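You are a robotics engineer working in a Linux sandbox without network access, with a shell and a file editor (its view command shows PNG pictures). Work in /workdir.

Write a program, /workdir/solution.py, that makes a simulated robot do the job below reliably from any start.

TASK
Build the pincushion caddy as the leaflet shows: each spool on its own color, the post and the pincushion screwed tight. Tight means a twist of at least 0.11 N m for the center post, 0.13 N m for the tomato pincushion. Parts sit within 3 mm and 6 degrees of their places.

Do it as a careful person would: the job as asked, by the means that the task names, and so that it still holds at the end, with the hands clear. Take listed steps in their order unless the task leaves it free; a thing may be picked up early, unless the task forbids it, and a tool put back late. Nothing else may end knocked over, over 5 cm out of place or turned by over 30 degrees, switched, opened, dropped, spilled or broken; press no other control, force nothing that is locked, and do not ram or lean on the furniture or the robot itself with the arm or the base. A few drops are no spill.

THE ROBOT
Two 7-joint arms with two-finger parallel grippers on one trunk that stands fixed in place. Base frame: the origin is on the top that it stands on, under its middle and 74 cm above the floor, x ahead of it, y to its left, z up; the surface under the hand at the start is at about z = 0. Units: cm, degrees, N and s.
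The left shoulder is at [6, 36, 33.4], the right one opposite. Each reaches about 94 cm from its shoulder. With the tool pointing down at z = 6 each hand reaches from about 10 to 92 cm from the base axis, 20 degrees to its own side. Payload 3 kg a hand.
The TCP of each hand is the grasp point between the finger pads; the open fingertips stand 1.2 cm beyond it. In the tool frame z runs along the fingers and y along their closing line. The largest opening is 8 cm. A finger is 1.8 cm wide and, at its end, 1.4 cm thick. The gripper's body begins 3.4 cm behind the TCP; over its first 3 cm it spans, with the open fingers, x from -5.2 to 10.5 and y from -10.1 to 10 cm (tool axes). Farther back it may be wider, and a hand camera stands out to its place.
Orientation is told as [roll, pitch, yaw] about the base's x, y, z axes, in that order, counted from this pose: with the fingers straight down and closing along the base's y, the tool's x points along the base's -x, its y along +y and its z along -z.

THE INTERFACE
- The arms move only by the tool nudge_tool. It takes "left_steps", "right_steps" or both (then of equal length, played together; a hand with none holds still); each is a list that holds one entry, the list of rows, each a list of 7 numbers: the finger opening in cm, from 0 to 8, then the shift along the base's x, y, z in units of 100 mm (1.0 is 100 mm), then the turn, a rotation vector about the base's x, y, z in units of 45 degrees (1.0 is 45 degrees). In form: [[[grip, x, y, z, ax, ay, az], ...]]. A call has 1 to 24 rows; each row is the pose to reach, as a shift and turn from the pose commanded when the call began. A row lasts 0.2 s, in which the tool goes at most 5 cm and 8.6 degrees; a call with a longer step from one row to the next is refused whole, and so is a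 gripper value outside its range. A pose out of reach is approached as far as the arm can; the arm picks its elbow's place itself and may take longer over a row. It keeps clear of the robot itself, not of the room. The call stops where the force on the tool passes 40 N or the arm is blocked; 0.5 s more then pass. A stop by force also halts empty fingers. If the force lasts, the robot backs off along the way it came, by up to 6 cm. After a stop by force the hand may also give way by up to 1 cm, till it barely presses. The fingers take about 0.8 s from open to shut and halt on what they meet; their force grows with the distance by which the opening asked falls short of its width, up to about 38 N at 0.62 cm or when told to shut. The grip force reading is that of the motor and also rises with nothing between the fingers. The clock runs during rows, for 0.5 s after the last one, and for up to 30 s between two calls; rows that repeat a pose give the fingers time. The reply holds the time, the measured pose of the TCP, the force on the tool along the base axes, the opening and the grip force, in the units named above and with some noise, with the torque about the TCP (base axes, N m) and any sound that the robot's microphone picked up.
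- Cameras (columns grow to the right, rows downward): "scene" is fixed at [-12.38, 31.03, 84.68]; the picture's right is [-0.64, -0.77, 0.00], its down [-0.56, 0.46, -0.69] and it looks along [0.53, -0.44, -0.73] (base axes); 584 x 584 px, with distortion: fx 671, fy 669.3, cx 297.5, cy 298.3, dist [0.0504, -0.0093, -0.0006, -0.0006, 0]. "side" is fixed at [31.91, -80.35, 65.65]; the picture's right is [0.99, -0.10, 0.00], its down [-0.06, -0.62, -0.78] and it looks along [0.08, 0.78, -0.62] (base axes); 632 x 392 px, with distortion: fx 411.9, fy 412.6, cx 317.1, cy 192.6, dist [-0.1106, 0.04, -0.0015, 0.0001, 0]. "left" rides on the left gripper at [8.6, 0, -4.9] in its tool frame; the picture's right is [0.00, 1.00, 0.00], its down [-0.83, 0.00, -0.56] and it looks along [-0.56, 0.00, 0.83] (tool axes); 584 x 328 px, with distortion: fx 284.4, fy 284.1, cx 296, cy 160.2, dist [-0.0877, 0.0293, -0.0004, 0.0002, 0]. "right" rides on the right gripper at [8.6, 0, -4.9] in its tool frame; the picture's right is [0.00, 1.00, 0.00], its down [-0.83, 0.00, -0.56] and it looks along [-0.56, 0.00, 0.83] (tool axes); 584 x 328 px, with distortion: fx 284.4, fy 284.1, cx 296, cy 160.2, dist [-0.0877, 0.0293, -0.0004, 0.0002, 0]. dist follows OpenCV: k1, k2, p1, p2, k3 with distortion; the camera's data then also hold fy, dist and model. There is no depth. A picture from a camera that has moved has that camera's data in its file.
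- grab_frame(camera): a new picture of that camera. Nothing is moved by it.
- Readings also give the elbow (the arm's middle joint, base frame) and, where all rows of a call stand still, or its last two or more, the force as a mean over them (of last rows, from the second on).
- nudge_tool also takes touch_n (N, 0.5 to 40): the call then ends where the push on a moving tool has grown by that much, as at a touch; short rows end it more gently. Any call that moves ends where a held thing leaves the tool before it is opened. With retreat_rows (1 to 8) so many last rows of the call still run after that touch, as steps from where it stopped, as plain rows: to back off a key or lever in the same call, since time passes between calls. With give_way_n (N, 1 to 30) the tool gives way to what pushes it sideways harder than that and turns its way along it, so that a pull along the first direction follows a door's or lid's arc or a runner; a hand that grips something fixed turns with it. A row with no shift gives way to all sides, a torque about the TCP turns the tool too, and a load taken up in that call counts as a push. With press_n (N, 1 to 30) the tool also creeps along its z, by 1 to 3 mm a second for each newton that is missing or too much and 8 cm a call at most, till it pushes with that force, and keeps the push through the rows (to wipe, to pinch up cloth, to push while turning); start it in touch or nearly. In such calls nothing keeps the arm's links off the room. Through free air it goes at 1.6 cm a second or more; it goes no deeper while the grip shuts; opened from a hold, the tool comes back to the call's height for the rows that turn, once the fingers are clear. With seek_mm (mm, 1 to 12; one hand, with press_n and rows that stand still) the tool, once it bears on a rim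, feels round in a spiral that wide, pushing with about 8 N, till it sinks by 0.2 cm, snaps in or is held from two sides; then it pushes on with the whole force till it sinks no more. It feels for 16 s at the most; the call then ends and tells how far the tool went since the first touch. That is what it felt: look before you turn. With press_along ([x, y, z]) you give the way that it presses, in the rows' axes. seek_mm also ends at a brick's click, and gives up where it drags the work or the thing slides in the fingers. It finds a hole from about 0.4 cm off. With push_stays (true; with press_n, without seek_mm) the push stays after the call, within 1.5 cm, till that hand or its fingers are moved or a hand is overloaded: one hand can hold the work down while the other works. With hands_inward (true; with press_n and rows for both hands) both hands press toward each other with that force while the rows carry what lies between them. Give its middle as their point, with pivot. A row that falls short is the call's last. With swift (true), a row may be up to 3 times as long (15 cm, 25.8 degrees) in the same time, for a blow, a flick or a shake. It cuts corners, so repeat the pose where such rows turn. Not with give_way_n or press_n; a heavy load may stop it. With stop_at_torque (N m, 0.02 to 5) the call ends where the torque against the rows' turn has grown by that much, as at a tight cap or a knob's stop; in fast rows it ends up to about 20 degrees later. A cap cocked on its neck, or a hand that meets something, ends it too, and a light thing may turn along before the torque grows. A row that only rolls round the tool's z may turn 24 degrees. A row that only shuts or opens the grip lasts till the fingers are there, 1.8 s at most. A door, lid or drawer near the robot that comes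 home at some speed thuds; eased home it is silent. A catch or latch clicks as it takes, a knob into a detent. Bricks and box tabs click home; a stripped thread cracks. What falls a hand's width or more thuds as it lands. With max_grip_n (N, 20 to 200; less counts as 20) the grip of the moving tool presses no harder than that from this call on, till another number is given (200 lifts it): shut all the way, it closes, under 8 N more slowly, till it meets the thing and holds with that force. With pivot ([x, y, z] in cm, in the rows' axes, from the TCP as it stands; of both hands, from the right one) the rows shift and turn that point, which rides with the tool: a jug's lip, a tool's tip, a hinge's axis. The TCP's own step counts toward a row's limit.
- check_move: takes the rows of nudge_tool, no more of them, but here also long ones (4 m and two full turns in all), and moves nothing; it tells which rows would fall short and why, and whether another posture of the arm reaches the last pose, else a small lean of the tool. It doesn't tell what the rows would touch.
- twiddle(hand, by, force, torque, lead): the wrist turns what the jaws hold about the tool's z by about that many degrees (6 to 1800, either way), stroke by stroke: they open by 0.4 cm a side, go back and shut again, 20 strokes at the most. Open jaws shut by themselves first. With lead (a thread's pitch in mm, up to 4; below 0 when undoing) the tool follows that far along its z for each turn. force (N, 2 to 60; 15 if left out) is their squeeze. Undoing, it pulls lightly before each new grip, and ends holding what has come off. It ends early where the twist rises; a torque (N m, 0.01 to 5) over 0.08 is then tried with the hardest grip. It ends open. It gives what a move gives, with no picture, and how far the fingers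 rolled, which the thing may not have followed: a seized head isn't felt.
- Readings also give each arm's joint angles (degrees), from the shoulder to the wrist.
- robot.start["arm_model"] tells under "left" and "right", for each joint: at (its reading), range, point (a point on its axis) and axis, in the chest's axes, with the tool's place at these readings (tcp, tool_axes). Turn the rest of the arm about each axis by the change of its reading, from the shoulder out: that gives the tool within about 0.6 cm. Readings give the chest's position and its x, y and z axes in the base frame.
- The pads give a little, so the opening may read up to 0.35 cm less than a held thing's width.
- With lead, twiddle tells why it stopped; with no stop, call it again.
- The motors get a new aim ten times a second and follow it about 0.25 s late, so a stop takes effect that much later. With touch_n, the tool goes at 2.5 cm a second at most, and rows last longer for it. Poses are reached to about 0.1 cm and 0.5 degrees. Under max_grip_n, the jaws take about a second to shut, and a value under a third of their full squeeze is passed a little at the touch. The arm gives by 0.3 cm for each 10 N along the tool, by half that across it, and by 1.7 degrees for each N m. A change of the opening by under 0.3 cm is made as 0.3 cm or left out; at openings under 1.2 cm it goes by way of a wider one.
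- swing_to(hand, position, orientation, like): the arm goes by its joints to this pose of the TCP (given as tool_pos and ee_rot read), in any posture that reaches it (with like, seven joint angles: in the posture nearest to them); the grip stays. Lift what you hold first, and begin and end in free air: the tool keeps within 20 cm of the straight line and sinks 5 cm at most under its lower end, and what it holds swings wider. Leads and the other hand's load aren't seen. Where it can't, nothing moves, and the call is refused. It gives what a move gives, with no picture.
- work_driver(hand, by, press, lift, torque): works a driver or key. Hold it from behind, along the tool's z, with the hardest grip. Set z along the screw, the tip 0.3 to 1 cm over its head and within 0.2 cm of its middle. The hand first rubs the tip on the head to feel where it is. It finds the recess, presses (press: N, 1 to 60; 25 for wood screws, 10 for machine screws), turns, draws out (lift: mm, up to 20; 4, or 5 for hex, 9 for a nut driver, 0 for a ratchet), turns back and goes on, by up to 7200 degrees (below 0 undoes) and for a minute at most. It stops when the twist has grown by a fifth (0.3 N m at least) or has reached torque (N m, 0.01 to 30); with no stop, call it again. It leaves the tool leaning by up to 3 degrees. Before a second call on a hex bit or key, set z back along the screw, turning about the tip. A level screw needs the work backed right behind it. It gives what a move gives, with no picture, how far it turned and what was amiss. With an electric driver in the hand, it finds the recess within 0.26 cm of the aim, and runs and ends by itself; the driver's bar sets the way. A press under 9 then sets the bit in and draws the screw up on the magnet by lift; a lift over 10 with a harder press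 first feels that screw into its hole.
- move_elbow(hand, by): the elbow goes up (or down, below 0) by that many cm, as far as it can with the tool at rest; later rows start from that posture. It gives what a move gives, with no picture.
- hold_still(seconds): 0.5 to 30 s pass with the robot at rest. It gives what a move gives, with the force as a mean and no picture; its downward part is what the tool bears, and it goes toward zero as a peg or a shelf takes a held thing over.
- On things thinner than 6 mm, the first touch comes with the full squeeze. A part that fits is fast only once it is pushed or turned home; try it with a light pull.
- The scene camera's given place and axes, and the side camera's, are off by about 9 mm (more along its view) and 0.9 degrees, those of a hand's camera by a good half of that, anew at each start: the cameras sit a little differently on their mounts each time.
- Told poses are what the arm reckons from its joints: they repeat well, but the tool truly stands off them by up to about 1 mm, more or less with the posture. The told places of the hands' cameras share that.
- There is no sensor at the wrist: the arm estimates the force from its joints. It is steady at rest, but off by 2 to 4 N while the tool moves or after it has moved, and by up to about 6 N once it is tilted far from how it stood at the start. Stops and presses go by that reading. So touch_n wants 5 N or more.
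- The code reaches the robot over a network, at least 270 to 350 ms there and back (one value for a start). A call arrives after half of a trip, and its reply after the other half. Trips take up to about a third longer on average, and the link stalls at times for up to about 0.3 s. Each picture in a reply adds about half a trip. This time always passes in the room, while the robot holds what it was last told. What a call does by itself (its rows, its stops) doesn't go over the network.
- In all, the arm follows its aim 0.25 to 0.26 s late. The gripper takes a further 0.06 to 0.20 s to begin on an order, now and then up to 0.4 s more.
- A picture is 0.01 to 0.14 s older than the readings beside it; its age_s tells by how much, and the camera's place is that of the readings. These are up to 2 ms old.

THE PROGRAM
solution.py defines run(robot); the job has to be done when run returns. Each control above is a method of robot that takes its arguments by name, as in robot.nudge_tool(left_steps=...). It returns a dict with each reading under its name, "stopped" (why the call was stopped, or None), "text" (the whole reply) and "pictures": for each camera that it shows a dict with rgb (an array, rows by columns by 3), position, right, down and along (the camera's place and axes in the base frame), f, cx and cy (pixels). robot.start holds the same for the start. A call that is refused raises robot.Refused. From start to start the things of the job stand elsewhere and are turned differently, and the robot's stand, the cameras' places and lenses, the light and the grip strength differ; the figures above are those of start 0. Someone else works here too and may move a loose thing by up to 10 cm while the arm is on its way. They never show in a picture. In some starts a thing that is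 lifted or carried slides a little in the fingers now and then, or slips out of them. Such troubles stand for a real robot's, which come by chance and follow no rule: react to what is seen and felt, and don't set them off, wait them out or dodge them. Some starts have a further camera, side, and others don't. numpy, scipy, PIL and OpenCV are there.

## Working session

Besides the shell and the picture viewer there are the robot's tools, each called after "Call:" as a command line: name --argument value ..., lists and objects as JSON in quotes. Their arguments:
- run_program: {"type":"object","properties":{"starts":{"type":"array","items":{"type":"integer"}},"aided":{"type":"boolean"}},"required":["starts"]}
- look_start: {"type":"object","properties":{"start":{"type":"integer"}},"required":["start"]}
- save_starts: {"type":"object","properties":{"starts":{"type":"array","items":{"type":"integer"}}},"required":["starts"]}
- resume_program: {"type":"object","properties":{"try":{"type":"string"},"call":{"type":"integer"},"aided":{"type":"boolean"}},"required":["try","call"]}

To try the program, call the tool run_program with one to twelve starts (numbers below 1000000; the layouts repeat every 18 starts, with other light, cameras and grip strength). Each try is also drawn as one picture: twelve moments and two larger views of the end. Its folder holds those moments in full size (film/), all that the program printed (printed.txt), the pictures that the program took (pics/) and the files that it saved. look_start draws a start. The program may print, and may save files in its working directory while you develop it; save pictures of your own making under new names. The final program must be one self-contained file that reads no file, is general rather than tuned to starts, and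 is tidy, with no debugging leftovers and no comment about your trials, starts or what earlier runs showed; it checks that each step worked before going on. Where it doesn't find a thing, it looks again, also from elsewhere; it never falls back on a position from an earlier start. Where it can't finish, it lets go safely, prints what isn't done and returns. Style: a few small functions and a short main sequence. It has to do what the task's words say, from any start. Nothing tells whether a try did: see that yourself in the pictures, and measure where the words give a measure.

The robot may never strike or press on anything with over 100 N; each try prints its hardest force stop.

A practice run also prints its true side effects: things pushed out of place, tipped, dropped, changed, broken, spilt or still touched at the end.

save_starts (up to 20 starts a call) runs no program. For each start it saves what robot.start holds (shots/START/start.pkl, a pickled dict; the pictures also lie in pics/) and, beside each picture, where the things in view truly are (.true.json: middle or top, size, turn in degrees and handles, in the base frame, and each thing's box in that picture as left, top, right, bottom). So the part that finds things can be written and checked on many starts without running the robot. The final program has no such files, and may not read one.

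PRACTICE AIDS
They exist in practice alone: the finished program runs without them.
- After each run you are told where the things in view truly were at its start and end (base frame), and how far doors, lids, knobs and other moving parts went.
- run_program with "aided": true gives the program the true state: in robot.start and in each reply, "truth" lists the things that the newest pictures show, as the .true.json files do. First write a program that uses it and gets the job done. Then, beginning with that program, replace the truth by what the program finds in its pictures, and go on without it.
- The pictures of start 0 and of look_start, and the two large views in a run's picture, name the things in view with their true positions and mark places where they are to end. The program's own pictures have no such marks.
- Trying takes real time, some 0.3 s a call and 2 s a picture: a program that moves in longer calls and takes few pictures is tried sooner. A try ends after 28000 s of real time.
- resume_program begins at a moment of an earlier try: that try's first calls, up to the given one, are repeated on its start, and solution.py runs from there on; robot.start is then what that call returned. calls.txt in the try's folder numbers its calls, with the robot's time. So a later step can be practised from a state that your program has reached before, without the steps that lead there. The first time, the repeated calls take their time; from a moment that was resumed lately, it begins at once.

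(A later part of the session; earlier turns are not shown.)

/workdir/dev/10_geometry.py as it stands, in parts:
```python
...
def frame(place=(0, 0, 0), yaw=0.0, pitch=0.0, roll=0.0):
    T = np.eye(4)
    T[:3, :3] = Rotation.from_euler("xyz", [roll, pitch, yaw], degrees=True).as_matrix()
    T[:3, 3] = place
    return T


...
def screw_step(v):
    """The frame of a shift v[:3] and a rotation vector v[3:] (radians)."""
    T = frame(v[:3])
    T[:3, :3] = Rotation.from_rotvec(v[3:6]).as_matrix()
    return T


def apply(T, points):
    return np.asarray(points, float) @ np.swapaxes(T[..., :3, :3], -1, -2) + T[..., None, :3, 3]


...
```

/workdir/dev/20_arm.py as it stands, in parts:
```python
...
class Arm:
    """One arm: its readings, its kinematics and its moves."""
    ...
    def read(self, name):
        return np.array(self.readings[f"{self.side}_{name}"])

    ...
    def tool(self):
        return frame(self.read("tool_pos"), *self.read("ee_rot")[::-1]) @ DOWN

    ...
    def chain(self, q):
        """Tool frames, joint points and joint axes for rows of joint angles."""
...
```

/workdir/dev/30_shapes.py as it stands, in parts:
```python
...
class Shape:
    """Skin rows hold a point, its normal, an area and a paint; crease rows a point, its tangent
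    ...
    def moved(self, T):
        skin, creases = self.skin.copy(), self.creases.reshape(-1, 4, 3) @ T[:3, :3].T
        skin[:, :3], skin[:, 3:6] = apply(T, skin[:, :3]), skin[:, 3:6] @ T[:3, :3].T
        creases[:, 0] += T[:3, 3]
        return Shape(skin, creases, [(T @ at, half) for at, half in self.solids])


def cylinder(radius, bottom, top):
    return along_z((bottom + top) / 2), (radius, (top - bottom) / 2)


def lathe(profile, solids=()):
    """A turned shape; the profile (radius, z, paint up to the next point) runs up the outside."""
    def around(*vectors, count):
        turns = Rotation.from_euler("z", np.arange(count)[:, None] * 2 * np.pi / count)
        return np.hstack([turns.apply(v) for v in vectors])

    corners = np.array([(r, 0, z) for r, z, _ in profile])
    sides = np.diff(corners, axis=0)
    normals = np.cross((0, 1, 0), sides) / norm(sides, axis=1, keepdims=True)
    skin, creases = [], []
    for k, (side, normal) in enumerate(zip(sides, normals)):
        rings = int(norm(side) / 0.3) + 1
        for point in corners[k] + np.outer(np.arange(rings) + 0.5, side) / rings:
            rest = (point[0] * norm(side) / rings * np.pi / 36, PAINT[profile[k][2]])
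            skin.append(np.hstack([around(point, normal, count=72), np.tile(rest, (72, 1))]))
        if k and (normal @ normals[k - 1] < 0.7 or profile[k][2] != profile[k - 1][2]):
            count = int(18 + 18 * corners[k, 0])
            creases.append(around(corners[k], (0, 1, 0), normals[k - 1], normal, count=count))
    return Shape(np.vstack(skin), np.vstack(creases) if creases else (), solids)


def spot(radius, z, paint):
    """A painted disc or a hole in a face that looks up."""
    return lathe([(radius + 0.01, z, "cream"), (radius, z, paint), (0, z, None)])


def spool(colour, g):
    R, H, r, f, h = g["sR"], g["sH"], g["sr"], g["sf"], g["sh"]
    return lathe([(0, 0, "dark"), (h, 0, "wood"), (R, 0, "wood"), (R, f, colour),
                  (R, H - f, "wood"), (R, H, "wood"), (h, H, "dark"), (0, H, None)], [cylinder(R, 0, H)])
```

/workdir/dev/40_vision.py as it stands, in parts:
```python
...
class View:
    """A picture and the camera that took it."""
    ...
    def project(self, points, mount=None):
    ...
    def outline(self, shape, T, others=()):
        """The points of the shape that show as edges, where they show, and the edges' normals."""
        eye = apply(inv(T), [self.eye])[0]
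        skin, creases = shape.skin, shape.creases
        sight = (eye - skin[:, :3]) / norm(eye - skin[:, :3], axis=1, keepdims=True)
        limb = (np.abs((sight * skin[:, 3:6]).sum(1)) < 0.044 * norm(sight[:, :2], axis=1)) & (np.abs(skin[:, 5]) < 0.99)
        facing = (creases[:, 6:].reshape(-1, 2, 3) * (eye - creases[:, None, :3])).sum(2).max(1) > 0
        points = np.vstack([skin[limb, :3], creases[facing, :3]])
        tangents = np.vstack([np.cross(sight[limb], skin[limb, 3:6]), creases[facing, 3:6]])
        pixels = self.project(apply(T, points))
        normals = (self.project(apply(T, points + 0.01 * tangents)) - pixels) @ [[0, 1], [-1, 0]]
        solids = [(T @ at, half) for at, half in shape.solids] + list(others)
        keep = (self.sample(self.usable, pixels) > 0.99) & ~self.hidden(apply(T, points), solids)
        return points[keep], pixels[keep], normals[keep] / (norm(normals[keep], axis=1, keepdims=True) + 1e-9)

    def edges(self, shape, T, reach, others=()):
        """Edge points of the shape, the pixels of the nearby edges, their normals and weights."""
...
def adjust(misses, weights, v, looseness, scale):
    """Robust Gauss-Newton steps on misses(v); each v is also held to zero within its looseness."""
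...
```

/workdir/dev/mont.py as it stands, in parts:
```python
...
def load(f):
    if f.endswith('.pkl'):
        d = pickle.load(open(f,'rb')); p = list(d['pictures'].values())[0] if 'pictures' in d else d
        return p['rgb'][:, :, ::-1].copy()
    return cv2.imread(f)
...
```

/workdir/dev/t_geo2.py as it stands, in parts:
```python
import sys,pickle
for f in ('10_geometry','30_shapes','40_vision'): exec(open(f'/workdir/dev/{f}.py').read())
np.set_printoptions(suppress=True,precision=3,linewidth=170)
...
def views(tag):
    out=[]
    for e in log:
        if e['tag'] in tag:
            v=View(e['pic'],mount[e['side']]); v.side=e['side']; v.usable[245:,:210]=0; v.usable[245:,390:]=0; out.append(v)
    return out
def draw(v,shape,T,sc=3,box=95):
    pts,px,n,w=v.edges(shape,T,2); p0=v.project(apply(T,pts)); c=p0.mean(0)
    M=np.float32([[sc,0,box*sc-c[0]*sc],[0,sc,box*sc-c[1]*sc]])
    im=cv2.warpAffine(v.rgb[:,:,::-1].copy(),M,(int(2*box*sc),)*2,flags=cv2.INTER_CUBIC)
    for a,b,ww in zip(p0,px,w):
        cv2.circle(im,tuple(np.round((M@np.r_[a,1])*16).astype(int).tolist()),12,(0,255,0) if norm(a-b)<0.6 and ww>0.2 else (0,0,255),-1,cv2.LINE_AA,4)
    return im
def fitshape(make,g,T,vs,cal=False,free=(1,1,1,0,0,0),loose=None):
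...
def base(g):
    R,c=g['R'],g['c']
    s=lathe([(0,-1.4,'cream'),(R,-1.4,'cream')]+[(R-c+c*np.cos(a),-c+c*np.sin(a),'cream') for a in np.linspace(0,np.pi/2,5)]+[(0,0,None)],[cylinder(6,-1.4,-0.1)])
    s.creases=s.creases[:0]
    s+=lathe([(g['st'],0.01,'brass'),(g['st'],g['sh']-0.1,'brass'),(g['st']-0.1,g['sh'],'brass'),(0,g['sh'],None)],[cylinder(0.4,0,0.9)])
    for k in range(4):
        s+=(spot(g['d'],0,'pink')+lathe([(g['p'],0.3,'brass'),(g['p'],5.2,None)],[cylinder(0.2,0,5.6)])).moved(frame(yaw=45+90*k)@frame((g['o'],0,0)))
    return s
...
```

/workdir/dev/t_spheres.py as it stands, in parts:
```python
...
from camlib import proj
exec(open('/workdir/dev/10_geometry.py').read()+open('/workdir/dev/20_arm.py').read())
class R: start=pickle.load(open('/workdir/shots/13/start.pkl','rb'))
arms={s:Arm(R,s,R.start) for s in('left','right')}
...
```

View /workdir/view/a.png

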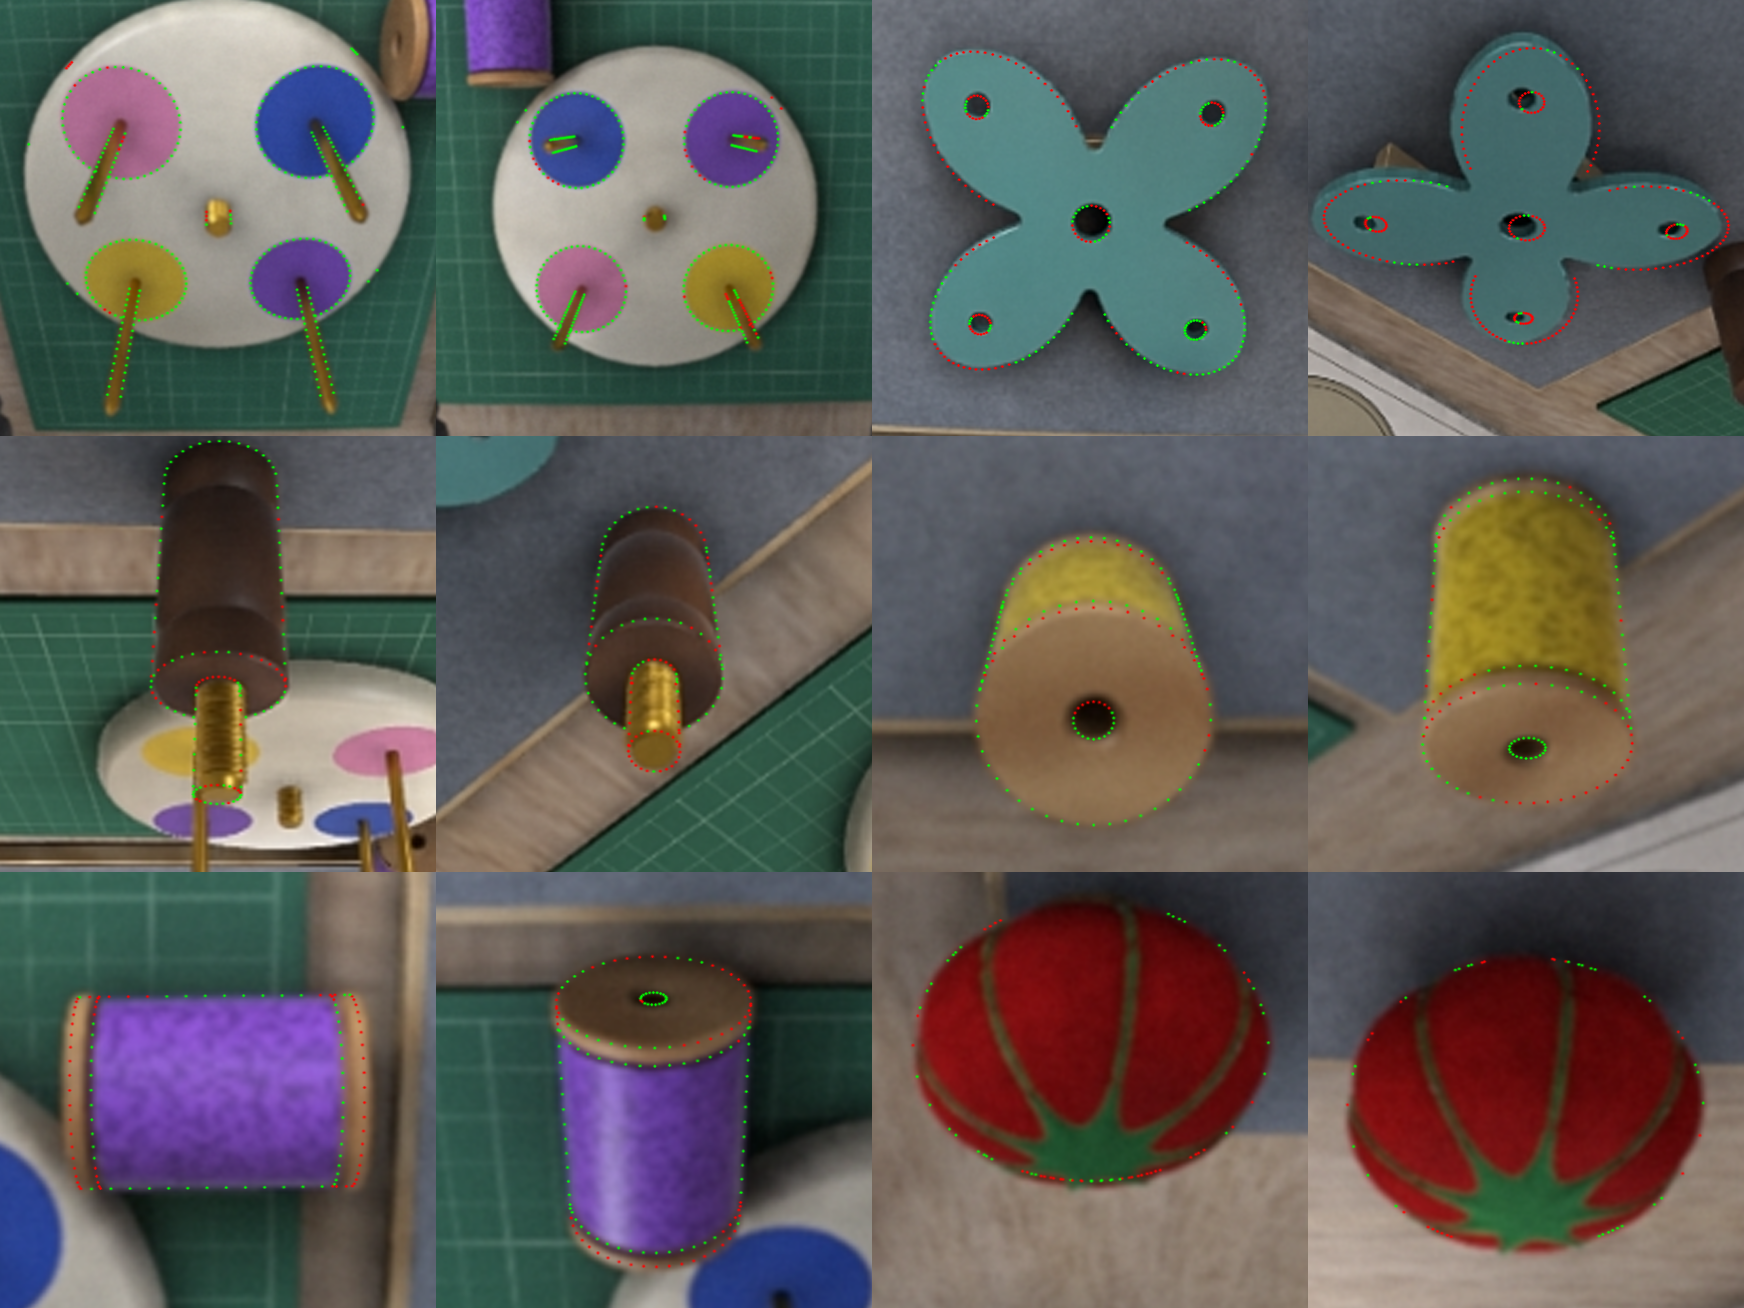

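```bash
cd /workdir; sed -n '1,/^def sp(g)/p' dev/t_geo2.py > dev/t_geolib.py; cat > dev/t_geo3.py <<'EOF'
exec(open('/workdir/dev/t_geolib.py').read())
sys.path.insert(0,'/workdir/dev')
exec(open('/workdir/dev/20_arm.py').read())
class Rb: start=pickle.load(open('/workdir/shots/13/start.pkl','rb'))
sh=base(dict(R=6.2,c=0.5,st=0.38,sh=1.1,d=1.73,p=0.18,o=4.0))
for side in mount:
    es=[e for e in log if e['tag']=='base' and e['side']==side]
    vs=[v for v in views(['base']) if v.side==side]
    found=[]
    for v in vs:
        T=frame(v0[12:15],0); x=np.zeros(6)
        for reach in (5,3,2,2):
            p,px,n,w=v.edges(sh,T@screw_step(x),reach)
            f=lambda x:((v.project(apply(T@screw_step(x),p))-px)*n).sum(1)
            x=adjust(f,w,x,np.ones(6),reach/2)
        found.append((p,px,n,w*(np.abs(f(x))<0.7))); print(side,(T@screw_step(x))[:3,3],x[3:]*57.3,np.median(np.abs(f(x))).round(3))
    W=np.concatenate([f[3] for f in found]); N=len(vs)
    f0=[v.focal.copy() for v in vs]; m0=vs[0].middle.copy(); d0=vs[0].dist.copy()
    arm=Arm(Rb,side,Rb.start)
    def misses(x):
        out=[]
        for k,(v,e,(p,px,n,w)) in enumerate(zip(vs,es,found)):
            v.focal=f0[0]*(1+x[12:14]); v.middle=m0+x[14:16]*100; v.dist=d0+np.r_[x[16],0,0,0,0]
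            q=e['q'][side][None]; D=arm.chain(q)[0][0]@inv(arm.chain(q+x[17:24])[0][0])
            out.append(((v.project(apply(D@frame((32,1,1.7))@screw_step(x[:6]),p),screw_step(x[6:12]))-px)*n).sum(1))
        return np.concatenate(out)
    for name,L in (('plain',[1e-6]*12),('intr',[1]*5+[1e-6]*7),('joints',[1e-6]*5+[0.02]*7),('both',[1]*5+[0.02]*7)):
        x=np.zeros(24)
        for sc in (20,5,1.5): x=adjust(misses,W,x,np.r_[1,1,1,1e-6,1e-6,1,[1]*6,L],sc)
        m=misses(x); print(name,'rms',np.sqrt((W*m*m).sum()/W.sum()).round(3),'base',x[:3],(x[5]*57.3).round(2),'mount',x[6:9],x[9:12]*57.3,'intr',x[12:17],'dq',x[17:]*57.3)
EOF
time python3 dev/t_geo3.py
```

```text
left [32.039  0.944  1.871] [-0.285 -0.176  0.407] 0.139
left [32.1    0.881  1.882] [-0.139 -0.295  0.459] 0.141
left [32.111  1.025  1.881] [-0.279  0.055  0.448] 0.139
left [32.176  0.883  1.883] [ 0.022 -0.286  0.444] 0.153
left [32.15   1.02   1.861] [0.008 0.14  0.493] 0.124
left [32.093  0.972  1.87 ] [-0.032 -0.171  0.5  ] 0.117
left [32.133  0.902  1.862] [ 0.129 -0.122  0.512] 0.145
left [32.141  0.996  1.858] [-0.176 -0.048  0.505] 0.135
left [32.116  0.839  1.808] [ 0.024 -0.48   0.35 ] 0.172
left [32.092  1.066  1.809] [-0.11   0.356  0.274] 0.194
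left [32.058  0.897  1.86 ] [-0.38  -0.208  0.397] 0.152
plain rms 0.314 base [ 0.125 -0.044  0.084] 0.09 mount [-0.137  0.106  0.198] [-0.091  0.198  0.244] intr [-0.  0.  0. -0. -0.] dq [-0.  0.  0.  0.  0.  0. -0.]
intr rms 0.313 base [ 0.125 -0.044  0.085] 0.1 mount [-0.137  0.095  0.249] [0.063 0.268 0.239] intr [-0.003 -0.002  0.004 -0.009  0.   ] dq [-0.  0.  0.  0.  0.  0. -0.]
joints rms 0.302 base [0.076 0.011 0.075] 0.07 mount [-0.098  0.126  0.174] [-0.064  0.056  0.438] intr [-0. -0.  0.  0.  0.] dq [-0.015 -0.001  0.015  0.06   0.033  0.023  0.193]
both rms 0.301 base [0.075 0.009 0.076] 0.06 mount [-0.101  0.118  0.227] [0.031 0.074 0.419] intr [-0.003 -0.003  0.    -0.006  0.003] dq [-0.019 -0.001  0.02   0.06   0.032  0.023  0.166]
right [31.996  0.949  1.911] [-0.005  0.624  0.469] 0.103
right [32.042  0.902  1.871] [-0.719  0.142  0.502] 0.114
right [32.006  1.031  1.931] [0.847 0.285 0.439] 0.118
right [32.094  0.966  1.918] [-0.585 -0.76   0.528] 0.117
right [32.019  1.069  1.861] [ 0.936 -0.543  0.526] 0.118
right [32.075  0.938  1.847] [0.158 0.529 0.425] 0.106
right [32.075  0.984  1.87 ] [-0.801 -0.061  0.565] 0.077
right [32.139  0.819  1.872] [ 0.731 -0.497  0.339] 0.096
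right [32.158  0.583  1.782] [-1.237 -0.659  0.258] 0.108
right [31.978  1.178  1.74 ] [0.949 0.198 0.472] 0.103
right [32.023  0.86   1.858] [-0.53   0.258  0.452] 0.078
plain rms 0.853 base [ 0.042 -0.017 -0.143] 0.88 mount [-0.257 -0.195 -0.126] [ 0.37   0.719 -0.983] intr [0. 0. 0. 0. 0.] dq [-0. -0.  0. -0. -0.  0.  0.]
intr rms 0.849 base [ 0.041 -0.017 -0.14 ] 0.88 mount [-0.259 -0.142 -0.287] [ 0.039  0.733 -0.974] intr [0.007 0.005 0.    0.024 0.031] dq [-0. -0.  0. -0. -0.  0.  0.]
joints rms 0.221 base [-0.088  0.087 -0.017] 0.12 mount [-0.275 -0.261 -0.208] [-0.09   0.842 -1.025] intr [-0.  0. -0.  0.  0.] dq [-0.137  0.173  0.309 -0.232 -0.015  0.345  1.035]
both rms 0.219 base [-0.088  0.086 -0.016] 0.12 mount [-0.272 -0.262 -0.225] [ 0.023  0.811 -1.009] intr [-0.001  0.    -0.001 -0.006  0.021] dq [-0.136  0.172  0.307 -0.231 -0.015  0.345  1.014]
real	0m22.291s
user	0m29.312s
sys	0m3.061s
```

```bash
cd /workdir; cat > dev/t_geo4.py <<'EOF'
exec(open('/workdir/dev/t_geolib.py').read())
exec(open('/workdir/dev/20_arm.py').read())
import os
class Rb: start=pickle.load(open('/workdir/shots/13/start.pkl','rb'))
sh=base(dict(R=6.2,c=0.5,st=0.38,sh=1.1,d=1.73,p=0.18,o=4.0))
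for side in mount:
    es=[e for e in log if e['tag']=='base' and e['side']==side]
    vs=[v for v in views(['base']) if v.side==side]
    found=[]
    for v in vs:
        T=frame(v0[12:15],0); x=np.zeros(6)
        for reach in (5,3,2,2):
            p,px,n,w=v.edges(sh,T@screw_step(x),reach)
            f=lambda x:((v.project(apply(T@screw_step(x),p))-px)*n).sum(1)
            x=adjust(f,w,x,np.ones(6),reach/2)
        found.append((p,px,n,w*(np.abs(f(x))<0.7)))
    W=np.concatenate([f[3] for f in found]); N=len(vs)
    arm=Arm(Rb,side,Rb.start)
    for v,e in zip(vs,es):
        C=inv(e['tool'])@v.told; D=inv(e['tool'])@arm.chain(e['q'][side][None])[0][0]
        print(np.degrees(e['q'][side]).round(),'cam in tool',C[:3,3],C[:3,2],'model err',D[:3,3],Rotation.from_matrix(D[:3,:3]).as_rotvec(degrees=True).round(2))
    def misses(x):
        out=[]
        for k,(v,e,(p,px,n,w)) in enumerate(zip(vs,es,found)):
            q=e['q'][side][None]; D=arm.chain(q)[0][0]@inv(arm.chain(q+x[12:19])[0][0])
            out.append(((v.project(apply(D@frame((32,1,1.7))@screw_step(x[:6]),p)+x[19+3*k:22+3*k],screw_step(x[6:12]))-px)*n).sum(1))
        return np.concatenate(out)
    for name,tl,J,S in (('plain',1e-6,1e-6,1e-6),('tilt',1,1e-6,1e-6),('joints',1e-6,0.003,1e-6),('joints-tight',1e-6,0.0005,1e-6),('shifts',1e-6,1e-6,0.03),('shifts+tilt',1,1e-6,0.03)):
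        x=np.zeros(19+3*N)
        for sc in (20,5,1.5): x=adjust(misses,W,x,np.r_[1,1,1,tl,tl,1,[1]*6,[J]*6,1e-6,[S]*(3*N)],sc)
        m=misses(x); print(name,'rms',np.sqrt((W*m*m).sum()/W.sum()).round(3),'base',x[:3],(x[3:6]*57.3).round(2),'mount',x[6:9],x[9:12]*57.3,'dq',x[12:19]*57.3)
        if name=='shifts+tilt': print(x[19:].reshape(-1,3).T)
        if name=='joints': print(np.array([arm.chain(e['q'][side][None]+x[12:19])[0][0][:3,3]-arm.chain(e['q'][side][None])[0][0][:3,3] for e in es]).T)
EOF
time python3 dev/t_geo4.py
```

```text
[ 28.   8.  24. 148.   0.  28.  52.] cam in tool [ 8.49  -0.027 -5.018] [-0.563 -0.003  0.826] model err [-0.041  0.068 -0.002] [ 0.03  0.   -0.05]
[ 77.   7. -22. 150.  18.  22.  98.] cam in tool [ 8.624 -0.11  -5.009] [-0.563 -0.002  0.826] model err [-0.02   0.007 -0.004] [ 0.1   0.04 -0.04]
[ 28.   8.  25. 147.  -8.  30.  -1.] cam in tool [ 8.504  0.115 -5.001] [-0.563  0.     0.826] model err [-0.005 -0.019  0.022] [-0.05 -0.05  0.1 ]
[   4.   10.   46.  151.  -20.   18. -172.] cam in tool [ 8.696 -0.116 -4.982] [-0.562  0.001  0.827] model err [-0.054 -0.016  0.03 ] [-0.   -0.    0.01]
[ 25.   8.  27. 148. -17.  27. -53.] cam in tool [ 8.618  0.126 -4.969] [-0.563 -0.001  0.826] model err [ 0.005 -0.021  0.025] [ 0.   -0.01  0.1 ]
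[ 20.  16.  23. 130.  16.  58.  32.] cam in tool [ 8.51   0.001 -5.029] [-0.562 -0.001  0.827] model err [0.017 0.024 0.039] [-0.05  0.05  0.07]
[ 26.  -0.  31. 156.  74.  14.  75.] cam in tool [ 8.616 -0.119 -4.964] [-0.563 -0.002  0.826] model err [-0.042 -0.032 -0.   ] [ 0.02  0.   -0.01]
[ 30.  16.  29. 130. -22.  60. -15.] cam in tool [ 8.59   0.141 -4.999] [-0.563  0.     0.826] model err [-0.005 -0.081  0.041] [-0.02  0.   -0.  ]
[  41.   24.   21.  123.  -24.   61. -192.] cam in tool [ 8.605 -0.125 -4.992] [-0.562  0.     0.827] model err [0.012 0.043 0.057] [-0.01 -0.01  0.05]
[  59.    4.   -7.  156.   93.   16. -127.] cam in tool [ 8.479  0.113 -4.97 ] [-0.562 -0.003  0.827] model err [-0.042  0.024 -0.028] [-0.02 -0.02  0.02]
[-15. -17.  83. 149.  20.  36.  81.] cam in tool [ 8.531 -0.083 -4.973] [-0.562 -0.003  0.827] model err [-0.008  0.048  0.064] [-0.02 -0.05  0.01]
plain rms 0.314 base [ 0.125 -0.044  0.084] [-0.   -0.    0.09] mount [-0.137  0.106  0.198] [-0.091  0.198  0.244] dq [-0.  0.  0.  0.  0.  0. -0.]
tilt rms 0.309 base [ 0.128 -0.046  0.084] [-0.05 -0.11  0.12] mount [-0.136  0.1    0.199] [-0.108  0.195  0.211] dq [ 0.  0.  0.  0.  0.  0. -0.]
joints rms 0.302 base [0.068 0.003 0.074] [-0.   -0.    0.06] mount [-0.127  0.126  0.175] [-0.064  0.166  0.277] dq [-0.001 -0.001  0.014  0.06   0.033  0.023  0.   ]
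[[-0.049 -0.045 -0.049 -0.049 -0.047 -0.059 -0.045 -0.048 -0.048 -0.048 -0.025]
 [ 0.041  0.044  0.042  0.04   0.042  0.022  0.037  0.04   0.041  0.033  0.052]
 [-0.034 -0.036 -0.034 -0.035 -0.034 -0.026 -0.037 -0.03  -0.028 -0.031 -0.043]]
joints-tight rms 0.302 base [ 0.077 -0.011  0.075] [-0.   -0.    0.06] mount [-0.129  0.12   0.181] [-0.073  0.173  0.271] dq [-0.     0.002  0.016  0.045  0.026  0.018  0.   ]
shifts rms 0.219 base [ 0.125 -0.046  0.081] [-0. -0.  0.] mount [-0.128  0.113  0.199] [-0.061  0.168  0.317] dq [0. 0. 0. 0. 0. 0. 0.]
shifts+tilt rms 0.215 base [ 0.127 -0.047  0.08 ] [-0.05 -0.08  0.  ] mount [-0.125  0.107  0.199] [-0.078  0.155  0.313] dq [ 0. -0.  0.  0.  0.  0.  0.]
[[-0.009  0.01   0.027  0.003 -0.013 -0.003  0.005  0.014 -0.013 -0.029  0.008]
 [-0.004  0.001  0.006  0.001 -0.003  0.019 -0.011  0.003 -0.004  0.002 -0.01 ]
 [ 0.006  0.012  0.017  0.009 -0.003 -0.009 -0.008 -0.012 -0.004 -0.006 -0.001]]
[ 28.  10.  26. 145.  -2.  28.  55.] cam in tool [ 8.614  0.028 -4.927] [-0.562  0.001  0.827] model err [-0.009  0.029  0.011] [-0.    0.03 -0.02]
[ 25.  11.  29. 144. -11.  31.   2.] cam in tool [ 8.558  0.089 -4.912] [-0.564 -0.001  0.826] model err [-0.004 -0.051  0.045] [-0.05  0.02  0.02]
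[ 82.  10. -25. 147.  19.  23. 100.] cam in tool [ 8.605 -0.057 -4.886] [-0.562  0.001  0.827] model err [ 0.002 -0.003  0.02 ] [ 0.01  0.02 -0.02]
[ 32.  10.  22. 145. -16.  28. -52.] cam in tool [ 8.552 -0.001 -4.917] [-0.562 -0.002  0.827] model err [-0.013 -0.047 -0.01 ] [ 0.05  0.05 -0.05]
[  12.   11.   39.  148.  -20.   20. -171.] cam in tool [ 8.64  -0.017 -4.875] [-0.562 -0.     0.827] model err [ 0.002 -0.028  0.05 ] [-0.01 -0.    0.01]
[ 27.  17.  18. 127.  18.  58.  33.] cam in tool [ 8.599  0.005 -4.922] [-0.562  0.001  0.827] model err [-0.007  0.05  -0.049] [-0.05  0.    0.01]
[ 35.  18.  26. 127. -22.  61. -14.] cam in tool [ 8.564  0.013 -4.901] [-0.563 -0.001  0.827] model err [-0.028 -0.03  -0.02 ] [ 0.03 -0.05 -0.02]
[ 30.   2.  28. 154.  72.  12.  79.] cam in tool [ 8.652 -0.089 -4.849] [-0.563  0.001  0.826] model err [0.041 0.004 0.02 ] [ 0.07  0.04 -0.06]
[  32.    6.   23.  154.   91.   12. -125.] cam in tool [ 8.495 -0.001 -4.88 ] [-0.562 -0.002  0.827] model err [-0.045  0.009  0.015] [-0.05 -0.05 -0.05]
[  36.   28.   27.  119.  -26.   64. -190.] cam in tool [ 8.617 -0.017 -4.899] [-0.562 -0.     0.827] model err [-0.029  0.011  0.034] [-0.02 -0.01  0.01]
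[  9. -18.  57. 160.  26.  28.  12.] cam in tool [ 8.612  0.057 -4.881] [-0.563 -0.001  0.826] model err [-0.004  0.025  0.022] [-0.02 -0.    0.02]
plain rms 0.853 base [ 0.042 -0.017 -0.143] [ 0.   -0.    0.88] mount [-0.257 -0.195 -0.126] [ 0.37   0.719 -0.983] dq [-0. -0.  0. -0. -0.  0.  0.]
tilt rms 0.843 base [ 0.044 -0.014 -0.15 ] [ 0.13 -0.1   0.84] mount [-0.255 -0.214 -0.119] [ 0.32   0.715 -0.926] dq [-0. -0.  0. -0. -0.  0.  0.]
joints rms 0.222 base [-0.159  0.127 -0.014] [-0.   -0.    0.23] mount [-0.114 -0.258 -0.213] [-0.076  0.259 -0.171] dq [-0.005  0.163  0.284 -0.221 -0.011  0.345  0.   ]
[[-0.188 -0.171 -0.202 -0.159 -0.148 -0.211 -0.168 -0.235 -0.195 -0.175 -0.236]
 [ 0.163  0.156  0.161  0.146  0.167  0.189  0.129  0.312  0.354  0.129  0.166]
 [-0.02  -0.011 -0.062 -0.027 -0.002  0.027  0.019 -0.016 -0.006  0.029 -0.047]]
joints-tight rms 0.257 base [-0.027 -0.037 -0.016] [-0.   -0.    0.04] mount [-0.118 -0.214 -0.22 ] [ 0.063  0.268 -0.195] dq [ 0.     0.069  0.06  -0.117  0.005  0.315  0.   ]
shifts rms 0.242 base [ 0.06  -0.049 -0.227] [ 0.  -0.  -0.2] mount [-0.085 -0.36  -0.021] [ 0.027  0.16  -0.054] dq [0. 0. 0. 0. 0. 0. 0.]
shifts+tilt rms 0.21 base [ 0.066 -0.047 -0.229] [ 0.04 -0.25 -0.2 ] mount [-0.086 -0.383 -0.018] [-0.045  0.163 -0.061] dq [ 0. -0.  0. -0. -0.  0.  0.]
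[[-0.013 -0.033  0.006 -0.032 -0.038 -0.077 -0.017  0.085  0.051 -0.051  0.119]
 [ 0.033  0.013  0.042  0.036  0.046  0.007 -0.018 -0.078 -0.064 -0.023  0.006]
 [ 0.014 -0.017  0.022  0.027 -0.028 -0.009 -0.004  0.012 -0.042 -0.047  0.072]]
real	0m43.421s
user	0m57.170s
sys	0m1.280s
```

```bash
cd /workdir; cat > dev/t_geo5.py <<'EOF'
exec(open('/workdir/dev/t_geolib.py').read())
exec(open('/workdir/dev/20_arm.py').read())
class Rb: start=pickle.load(open('/workdir/shots/13/start.pkl','rb'))
sh=base(dict(R=6.2,c=0.5,st=0.38,sh=1.1,d=1.73,p=0.18,o=4.0))
CAM = frame((8.6, 0, -4.9)); CAM[:3, :3] = np.array([[0, 1, 0], [-0.827, 0, -0.5623], [-0.5623, 0, 0.827]]).T
for side in mount:
    print(side)
    for e in log:
        if e['side']==side and e['tag'] not in ('arm','park'):
            v=View(e['pic']); D=e['tool']@CAM
            print('  ',e['tag'],np.degrees(e['q'][side]).round(),e['tool'][:3,3].round(),'told - tool@CAM',v.told[:3,3]-D[:3,3],Rotation.from_matrix(v.told[:3,:3]@D[:3,:3].T).as_rotvec(degrees=True).round(2))
    es=[e for e in log if e['tag']=='base' and e['side']==side]
    vs=[v for v in views(['base']) if v.side==side]
    found=[]
    for v in vs:
        T=frame(v0[12:15],0); x=np.zeros(6)
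        for reach in (5,3,2,2):
            p,px,n,w=v.edges(sh,T@screw_step(x),reach)
            f=lambda x:((v.project(apply(T@screw_step(x),p))-px)*n).sum(1)
            x=adjust(f,w,x,np.ones(6),reach/2)
        found.append((p,px,n,w*(np.abs(f(x))<0.7)))
    W=np.concatenate([f[3] for f in found]); N=len(vs)
    arm=Arm(Rb,side,Rb.start)
    for v,e in zip(vs,es): v.told=e['tool']@CAM
    def misses(x):
        out=[]
        for k,(v,e,(p,px,n,w)) in enumerate(zip(vs,es,found)):
            q=e['q'][side][None]; D=arm.chain(q)[0][0]@inv(arm.chain(q+x[12:19])[0][0])
            out.append(((v.project(apply(D@frame((32,1,1.7))@screw_step(x[:6]),p)+x[19+3*k:22+3*k],screw_step(x[6:12]))-px)*n).sum(1))
        return np.concatenate(out)
    for name,tl,J,S in (('plain',1e-6,1e-6,1e-6),('joints',1e-6,0.002,1e-6),('shifts',1e-6,1e-6,0.03)):
        x=np.zeros(19+3*N)
        for sc in (20,5,1.5): x=adjust(misses,W,x,np.r_[1,1,1,tl,tl,1,[1]*6,[J]*6,1e-6,[S]*(3*N)],sc)
        m=misses(x); print(name,'rms',np.sqrt((W*m*m).sum()/W.sum()).round(3),'base',x[:3],(x[3:6]*57.3).round(2),'mount',x[6:9],x[9:12]*57.3,'dq',x[12:19]*57.3)
        if name=='shifts': print(x[19:].reshape(-1,3).T)
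EOF
time python3 dev/t_geo5.py
```

```text
left
   over [  8. -35.  22. 143.  22.  93.  21.] [28. 15. 36.] told - tool@CAM [ 0.157 -0.061  0.106] [-0.01  0.27 -0.12]
   base [ 28.   8.  24. 148.   0.  28.  52.] [32.  1. 11.] told - tool@CAM [ 0.118 -0.027  0.109] [-0.15 -0.08 -0.09]
   base [ 77.   7. -22. 150.  18.  22.  98.] [32.  1. 11.] told - tool@CAM [ 0.087 -0.068  0.11 ] [ 0.02 -0.09 -0.15]
   base [ 28.   8.  25. 147.  -8.  30.  -1.] [32.  1. 11.] told - tool@CAM [ 0.152 -0.031  0.093] [-0.05 -0.06  0.  ]
   base [   4.   10.   46.  151.  -20.   18. -172.] [32.  1. 11.] told - tool@CAM [ 0.146 -0.02   0.089] [-0.02  0.02  0.07]
   base [ 25.   8.  27. 148. -17.  27. -53.] [32.  1. 11.] told - tool@CAM [ 0.115 -0.052  0.07 ] [-0.04  0.   -0.17]
   base [ 20.  16.  23. 130.  16.  58.  32.] [35.  1. 13.] told - tool@CAM [0.142 0.001 0.068] [-0.02 -0.02 -0.13]
   base [ 26.  -0.  31. 156.  74.  14.  75.] [32.  3. 14.] told - tool@CAM [0.118 0.012 0.065] [ 0.07 -0.05 -0.25]
   base [ 30.  16.  29. 130. -22.  60. -15.] [32. -1. 14.] told - tool@CAM [ 0.141 -0.05   0.085] [-0.08 -0.05 -0.16]
   base [  41.   24.   21.  123.  -24.   61. -192.] [32. -5. 10.] told - tool@CAM [ 0.124 -0.045  0.081] [-0.01 -0.05  0.04]
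   base [  59.    4.   -7.  156.   93.   16. -127.] [32.  7. 10.] told - tool@CAM [ 0.113 -0.078  0.116] [ 0.03 -0.03 -0.21]
   base [-15. -17.  83. 149.  20.  36.  81.] [26. -2. 17.] told - tool@CAM [ 0.095 -0.041  0.08 ] [-0.07 -0.06 -0.15]
   spoolup [  1.  12.  23. 142.   2.  40.  23.] [45. 17. 10.] told - tool@CAM [ 0.137 -0.042  0.193] [ 0.36  0.3  -0.13]
   spoolup [-71. -21. 107. 149.  30.  32. 100.] [42. 15. 11.] told - tool@CAM [ 0.096 -0.032  0.05 ] [-0.   -0.03 -0.17]
   spoolup [ -2.   3.  28. 156.  12.  19. -75.] [43. 18. 11.] told - tool@CAM [ 0.077 -0.074  0.078] [-0.   -0.1  -0.02]
   spoolup [  7.   3.  29. 162.  56.   1. -65.] [41. 19. 11.] told - tool@CAM [ 0.13  -0.022  0.166] [-0.03 -0.13 -0.16]
   spoolup [-55. -35. 104. 154.  46.  26.  53.] [41. 15. 11.] told - tool@CAM [ 0.107 -0.058  0.097] [-0.03  0.   -0.16]
   spoolly [ 14.   5.  32. 154.  19.  37.  30.] [29.  8. 10.] told - tool@CAM [ 0.147 -0.047  0.123] [-0.01 -0.08  0.02]
   spoolly [-26. -26.  92. 159.  54.  32. 108.] [27.  7. 11.] told - tool@CAM [ 0.089 -0.054  0.096] [-0.05  0.02 -0.2 ]
   spoolly [  7.  -7.  50. 167.  19.  18. -51.] [27.  9. 11.] told - tool@CAM [ 0.158 -0.056  0.126] [-0.01 -0.05  0.04]
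   tomato [ 55.  25.  18. 133.  -8.   3. -13.] [ 21. -20.  10.] told - tool@CAM [ 0.083 -0.039  0.075] [-0.07 -0.04 -0.1 ]
   tomato [ 24.  37.  45. 124. -14.  22. -60.] [ 23. -21.  10.] told - tool@CAM [ 0.137 -0.047  0.083] [ 0.02  0.   -0.02]
   tomato [  36.   38.   37.  109.  -11.   45. -104.] [ 23. -23.  10.] told - tool@CAM [ 0.115 -0.043  0.08 ] [-0.03 -0.07 -0.11]
plain rms 0.404 base [ 0.    -0.003  0.038] [-0.   -0.   -0.11] mount [-0.105  0.15   0.159] [-0.071  0.053  0.495] dq [-0. -0. -0. -0. -0.  0.  0.]
joints rms 0.355 base [0.173 0.083 0.084] [-0.   -0.    0.14] mount [-0.115  0.172  0.166] [0.031 0.094 0.455] dq [ 0.001 -0.121 -0.202  0.035 -0.004 -0.052  0.   ]
shifts rms 0.229 base [0.001 0.    0.027] [-0.   -0.    0.17] mount [-0.149  0.139  0.171] [-0.089  0.196  0.257] dq [ 0. -0. -0. -0. -0.  0.  0.]
[[-0.008  0.025 -0.018 -0.002 -0.003  0.008 -0.014 -0.016  0.     0.022  0.007]
 [ 0.011  0.034 -0.018  0.006 -0.008 -0.029 -0.059  0.001 -0.007  0.033  0.037]
 [-0.013 -0.005  0.01   0.008  0.01   0.    -0.004 -0.014  0.01  -0.018  0.016]]
right
   over [  7. -36.  24. 143.  23.  94.  20.] [ 28. -15.  36.] told - tool@CAM [ 0.03  -0.01  -0.005] [ 0.13  0.05 -0.08]
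   base [ 28.  10.  26. 145.  -2.  28.  55.] [32.  1. 11.] told - tool@CAM [-0.012  0.029  0.028] [ 0.06 -0.01 -0.04]
   base [ 25.  11.  29. 144. -11.  31.   2.] [32.  1. 11.] told - tool@CAM [-0.055  0.081  0.009] [ 0.07 -0.04 -0.14]
   base [ 82.  10. -25. 147.  19.  23. 100.] [32.  1. 11.] told - tool@CAM [-0.052 -0.023 -0.014] [ 0.06 -0.    0.01]
   base [ 32.  10.  22. 145. -16.  28. -52.] [32.  1. 11.] told - tool@CAM [-0.024  0.043  0.013] [-0.   -0.03 -0.17]
   base [  12.   11.   39.  148.  -20.   20. -171.] [32.  1. 11.] told - tool@CAM [ 0.006  0.045 -0.022] [-0.02 -0.06 -0.17]
   base [ 27.  17.  18. 127.  18.  58.  33.] [35.  1. 13.] told - tool@CAM [0.012 0.005 0.018] [ 0.03 -0.02  0.01]
   base [ 35.  18.  26. 127. -22.  61. -14.] [32.  3. 14.] told - tool@CAM [-0.013  0.033 -0.014] [ 0.02 -0.04 -0.25]
   base [ 30.   2.  28. 154.  72.  12.  79.] [32. -1. 14.] told - tool@CAM [-0.088  0.069 -0.025] [-0.07 -0.04  0.23]
   base [  32.    6.   23.  154.   91.   12. -125.] [32. -5. 10.] told - tool@CAM [0.001 0.103 0.027] [-0.    0.04 -0.15]
   base [  36.   28.   27.  119.  -26.   64. -190.] [32.  7. 10.] told - tool@CAM [-0.017  0.015 -0.009] [ 0.04 -0.13 -0.1 ]
   base [  9. -18.  57. 160.  26.  28.  12.] [26. -3. 17.] told - tool@CAM [-0.037  0.044 -0.02 ] [-0.06 -0.09  0.07]
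   plate [  2.   5.  21. 150.   8.  44.  16.] [ 39. -20.  11.] told - tool@CAM [-0.033  0.013 -0.007] [ 0.02 -0.07 -0.04]
   plate [ 20.  -6.   7. 165.  -8.  24. -56.] [ 37. -20.  12.] told - tool@CAM [-0.043  0.039 -0.035] [ 0.1   0.04 -0.2 ]
   plate [-42. -22.  81. 162.  56.  30.  77.] [ 37. -20.  12.] told - tool@CAM [-0.04   0.102 -0.007] [-0.04 -0.01  0.06]
   plate [-40. -51.  88. 168.  92.  49. -78.] [ 35. -22.  11.] told - tool@CAM [-0.029  0.052  0.015] [ 0.01 -0.05 -0.17]
   plate [-37. -32.  90. 164.  53.  27.  48.] [ 35. -18.  12.] told - tool@CAM [ 0.01   0.085 -0.042] [-0.09 -0.06 -0.16]
   post [  42.   -2.   -0.  163.   74.   16. -119.] [ 34. -14.  11.] told - tool@CAM [-0.077  0.042  0.   ] [-0.04 -0.03 -0.2 ]
   post [-46. -43. 102. 148.  40.  50. 109.] [ 34. -11.  11.] told - tool@CAM [-0.067  0.018 -0.01 ] [ 0.01 -0.02 -0.04]
   post [  3.  -2.  31. 164. -63.   9.  96.] [ 33. -13.  11.] told - tool@CAM [-0.031  0.023 -0.013] [ 0.03 -0.17  0.03]
   post [ 18.   2.  22. 157.  -2.  26.  -3.] [ 35. -12.  11.] told - tool@CAM [-0.026  0.041 -0.025] [-0.04 -0.03 -0.08]
plain rms 1.042 base [ 0.053 -0.07  -0.155] [0.   0.   0.82] mount [-0.235 -0.163 -0.127] [ 0.465  0.623 -0.761] dq [-0. -0. -0. -0. -0.  0. -0.]
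joints rms 0.42 base [-0.193  0.293  0.032] [ 0.   -0.    0.27] mount [-0.093 -0.278 -0.184] [-0.13   0.138  0.041] dq [-0.005  0.2    0.474 -0.385 -0.057  0.363 -0.   ]
shifts rms 0.27 base [ 0.072 -0.1   -0.254] [ 0.   -0.   -0.26] mount [-0.08  -0.364  0.009] [0.024 0.086 0.075] dq [ 0.  0.  0.  0. -0.  0.  0.]
[[-0.005  0.004  0.036 -0.041 -0.071 -0.106 -0.024  0.1    0.022 -0.058  0.143]
 [ 0.029 -0.022  0.077  0.049  0.042  0.019 -0.005 -0.076 -0.086 -0.022 -0.006]
 [ 0.003 -0.033  0.037  0.016 -0.018 -0.017  0.002  0.012 -0.061 -0.024  0.083]]
real	0m23.404s
user	0m29.640s
sys	0m1.444s
```

```bash
cd /workdir; python3 - <<'EOF'
import re
s=open('dev/30_shapes.py').read()
old=s[s.index("        if k and (normal @"):s.index("    return Shape(np.vstack(skin)")]
new='''        if k:
            other = normals[k - 1] if profile[k][2] == profile[k - 1][2] else -normal
            creases.append(around(corners[k], (0, 1, 0), other, normal, count=int(18 + 20 * corners[k, 0])))
'''
s=s.replace(old,new); s=s[:s.index("def spool(")]
open('dev/30_shapes.py','w').write(s)
s=open('dev/40_vision.py').read()
s=s.replace(".sum(2).max(1) > 0",".sum(2).prod(1) < 0")
open('dev/40_vision.py','w').write(s)
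EOF
cat > dev/t_geo6.py <<'EOF'
exec(open('/workdir/dev/t_geolib.py').read())
from scipy.spatial import cKDTree
mount={'left':screw_step(np.r_[-0.128,0.113,0.199,np.radians([-0.061,0.168,0.317])]),'right':screw_step(np.r_[-0.114,-0.258,-0.213,np.radians([-0.076,0.259,-0.171])])}
exec(open('/workdir/dev/20_arm.py').read())
class Rb: start=pickle.load(open('/workdir/shots/13/start.pkl','rb'))
armR=Arm(Rb,'right',Rb.start); dq=np.radians([-0.005,0.163,0.284,-0.221,-0.011,0.345,0])
def views(tag):
    out=[]
    for e in log:
        if e['tag'] in tag:
            v=View(e['pic'],mount[e['side']]); v.side=e['side']; v.usable[245:,:210]=0; v.usable[245:,390:]=0; out.append(v)
            if v.side=='right':
                q=e['q']['right'][None]; v.told=frame((0.159,-0.127,0.014))@armR.chain(q+dq)[0][0]@inv(armR.chain(q)[0][0])@v.told
            else: v.told=frame((-0.125,0.044,-0.084))@v.told
    return out
def base(g):
    R,c=g['R'],g['c']
    s=lathe([(0,-1.4,'cream'),(R,-1.4,'cream')]+[(R-c+c*np.cos(a),-c+c*np.sin(a),'cream') for a in np.linspace(0,np.pi/2,4)]+[(0,0,None)],[cylinder(6,-1.4,-0.1)])
    s+=lathe([(g['st'],0.0,'cream'),(g['st'],0.01,'brass'),(g['st'],g['sh']-0.1,'brass'),(g['st']-0.1,g['sh'],'brass'),(0,g['sh'],None)],[cylinder(0.38,0,0.9)])
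    for k in range(4):
        s+=(spot(g['d'],0,'pink')+lathe([(g['p'],0.3,'brass'),(g['p'],5.2,None)],[cylinder(0.2,0,5.6)])).moved(frame(yaw=45+90*k)@frame((g['o'],0,0)))
    return s
def plate(g):
    t=np.linspace(-2.2,2.2,45); x=g['c']+g['a']*np.cos(t); y=g['b']*np.sin(t)*(1+g['e']*np.cos(t)+g['f']*np.cos(t)**2)
    p=np.c_[x,y,0*x]; d=np.gradient(p,axis=0); d/=norm(d,axis=1,keepdims=True); up=np.tile((0,0,1.),(len(t),1)); out=np.cross(d,up)
    hole=lambda r:lathe([(r+0.01,0.5,'teal'),(r,0.5,'teal'),(r,0.4,None)])
    pet=Shape((),np.r_[np.c_[p+(0,0,g['top']),d,up,out],np.c_[p+(0,0,0.5-g['top']),d,-up,out]])+hole(g['h']).moved(frame((g['o'],0,0)))
    s=hole(g['m'])
    for k in range(4): s+=pet.moved(frame(yaw=45+90*k))
    s.skin=s.skin[:0]
    return s
def post(g):
    R,H,r,top,c=g['R'],g['H'],g['r'],6.4,g['c']
    return lathe([(0,0,'dark'),(0.45,0,'brown'),(R-c,0,'brown'),(R,c,'brown'),(R,H-c,'brown'),(R-c,H,'brown'),(r,H,'brass'),(r,top-0.1,'brass'),(r-0.1,top,'brass'),(0,top,None)],[cylinder(R,0,H),cylinder(r,H,top)])
def tomato(g):
    t=np.linspace(-1.3,1.5,14); sp=lambda v,e:np.sign(v)*np.abs(v)**e
    return lathe([(g['R']*sp(np.cos(a),g['e']),2.1+(g['up'] if a>0 else g['dn'])*sp(np.sin(a),g['e']),'red') for a in t])
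def sp(g):
    R,H,r,f,h,c,d=g['R'],4.3,g['r'],g['f'],g['h'],g['c'],g['d']
    end=[(h,d),(R-c,0),(R,c),(R,f-0.1),(r,f)]
    prof=[(0,d,'dark')]+[(a,b,'wood') for a,b in end[:-1]]+[(r,f,'yellow')]+[(a,H-b,'wood') for a,b in end[:0:-1]]+[(h,H-d,'dark'),(0,H-d,None)]
    return lathe(prof,[cylinder(1.42,0.1,H-0.1)])
ims=[]
vs=views(['base']); s,T=fitshape(base,dict(R=6.2,c=0.4,st=0.38,sh=1.0,d=1.73,p=0.18,o=4.0),frame((32,1,1.7)),vs,False,(1,1,1,0,0,1)); ims+=[draw(vs[0],s,T,1.9,115),draw(vs[8],s,T,1.6,135)]
vs=views(['plate']); s,T=fitshape(plate,dict(c=2.9,a=2.35,b=1.6,e=0,f=0,h=0.3,o=4,m=0.47,top=0.48),frame((36.8,-20.0,2.2),-1),vs,free=(1,1,1,0,0,1)); ims+=[draw(vs[0],s,T,2.3,95),draw(vs[3],s,T,2.3,95)]
vs=views(['post']); s,T=fitshape(post,dict(R=1.1,H=4.6,r=0.38,c=0.1),frame((34.3,-12.6,1)),vs); ims+=[draw(vs[0],s,T,2.9,75),draw(vs[3],s,T,2.9,75)]
g=dict(R=1.48,r=1.42,f=0.35,h=0.27,c=0.1,d=0.03)
vs=views(['spoolup']); s,T=fitshape(sp,g,frame((42.5,16.7,1)),vs); ims+=[draw(vs[0],s,T,3.6,60),draw(vs[3],s,T,3.6,60)]
vs=views(['spoolly']); s,T=fitshape(sp,g,frame((26.85,10.15,1.75),-90,90),vs,free=(1,1,1,1,1,0)); ims+=[draw(vs[0],s,T,3.6,60),draw(vs[2],s,T,3.6,60)]
vs=views(['tomato']); s,T=fitshape(tomato,dict(R=2.75,e=1,up=2.1,dn=2.1),frame((21,-22.6,1)),vs,free=(1,1,0,0,0,0)); ims+=[draw(vs[0],s,T,3.3,66),draw(vs[2],s,T,3.3,66)]
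ims=[cv2.resize(i,(400,400)) for i in ims]
cv2.imwrite('/workdir/view/a.png',np.vstack([np.hstack(ims[k:k+4]) for k in (0,4,8)]))
EOF
time python3 dev/t_geo6.py
```

```text
{'R': 6.196, 'c': 0.546, 'st': 0.369, 'sh': 1.155, 'd': 1.73, 'p': 0.184, 'o': 4.0} [32.     0.999  1.702] [-0.    -0.     0.132] med 0.197 inl 0.92
{'c': 2.817, 'a': 2.558, 'b': 1.575, 'e': 0.129, 'f': -0.129, 'h': 0.296, 'o': 4.004, 'm': 0.482, 'top': 0.476} [ 36.908 -19.94    2.208] [-0.    -0.    -0.319] med 0.169 inl 0.92
{'R': 1.078, 'H': 4.672, 'r': 0.394, 'c': 0.092} [ 34.36  -12.577   0.967] [-0.  0.  0.] med 0.241 inl 0.85
{'R': 1.461, 'r': 1.464, 'f': 0.35, 'h': 0.252, 'c': 0.044, 'd': 0.12} [42.488 16.696  1.028] [-0. -0.  0.] med 0.322 inl 0.73
{'R': 1.516, 'r': 1.458, 'f': 0.35, 'h': 0.214, 'c': 0.064, 'd': 0.089} [26.819 10.179  1.705] [-0.363  0.223  0.   ] med 0.287 inl 0.76
{'R': 2.726, 'e': 0.963, 'up': 2.148, 'dn': 1.442} [ 20.95  -22.684   1.   ] [ 0. -0. -0.] med 0.404 inl 0.67
real	0m9.386s
user	0m7.509s
sys	0m1.996s
```

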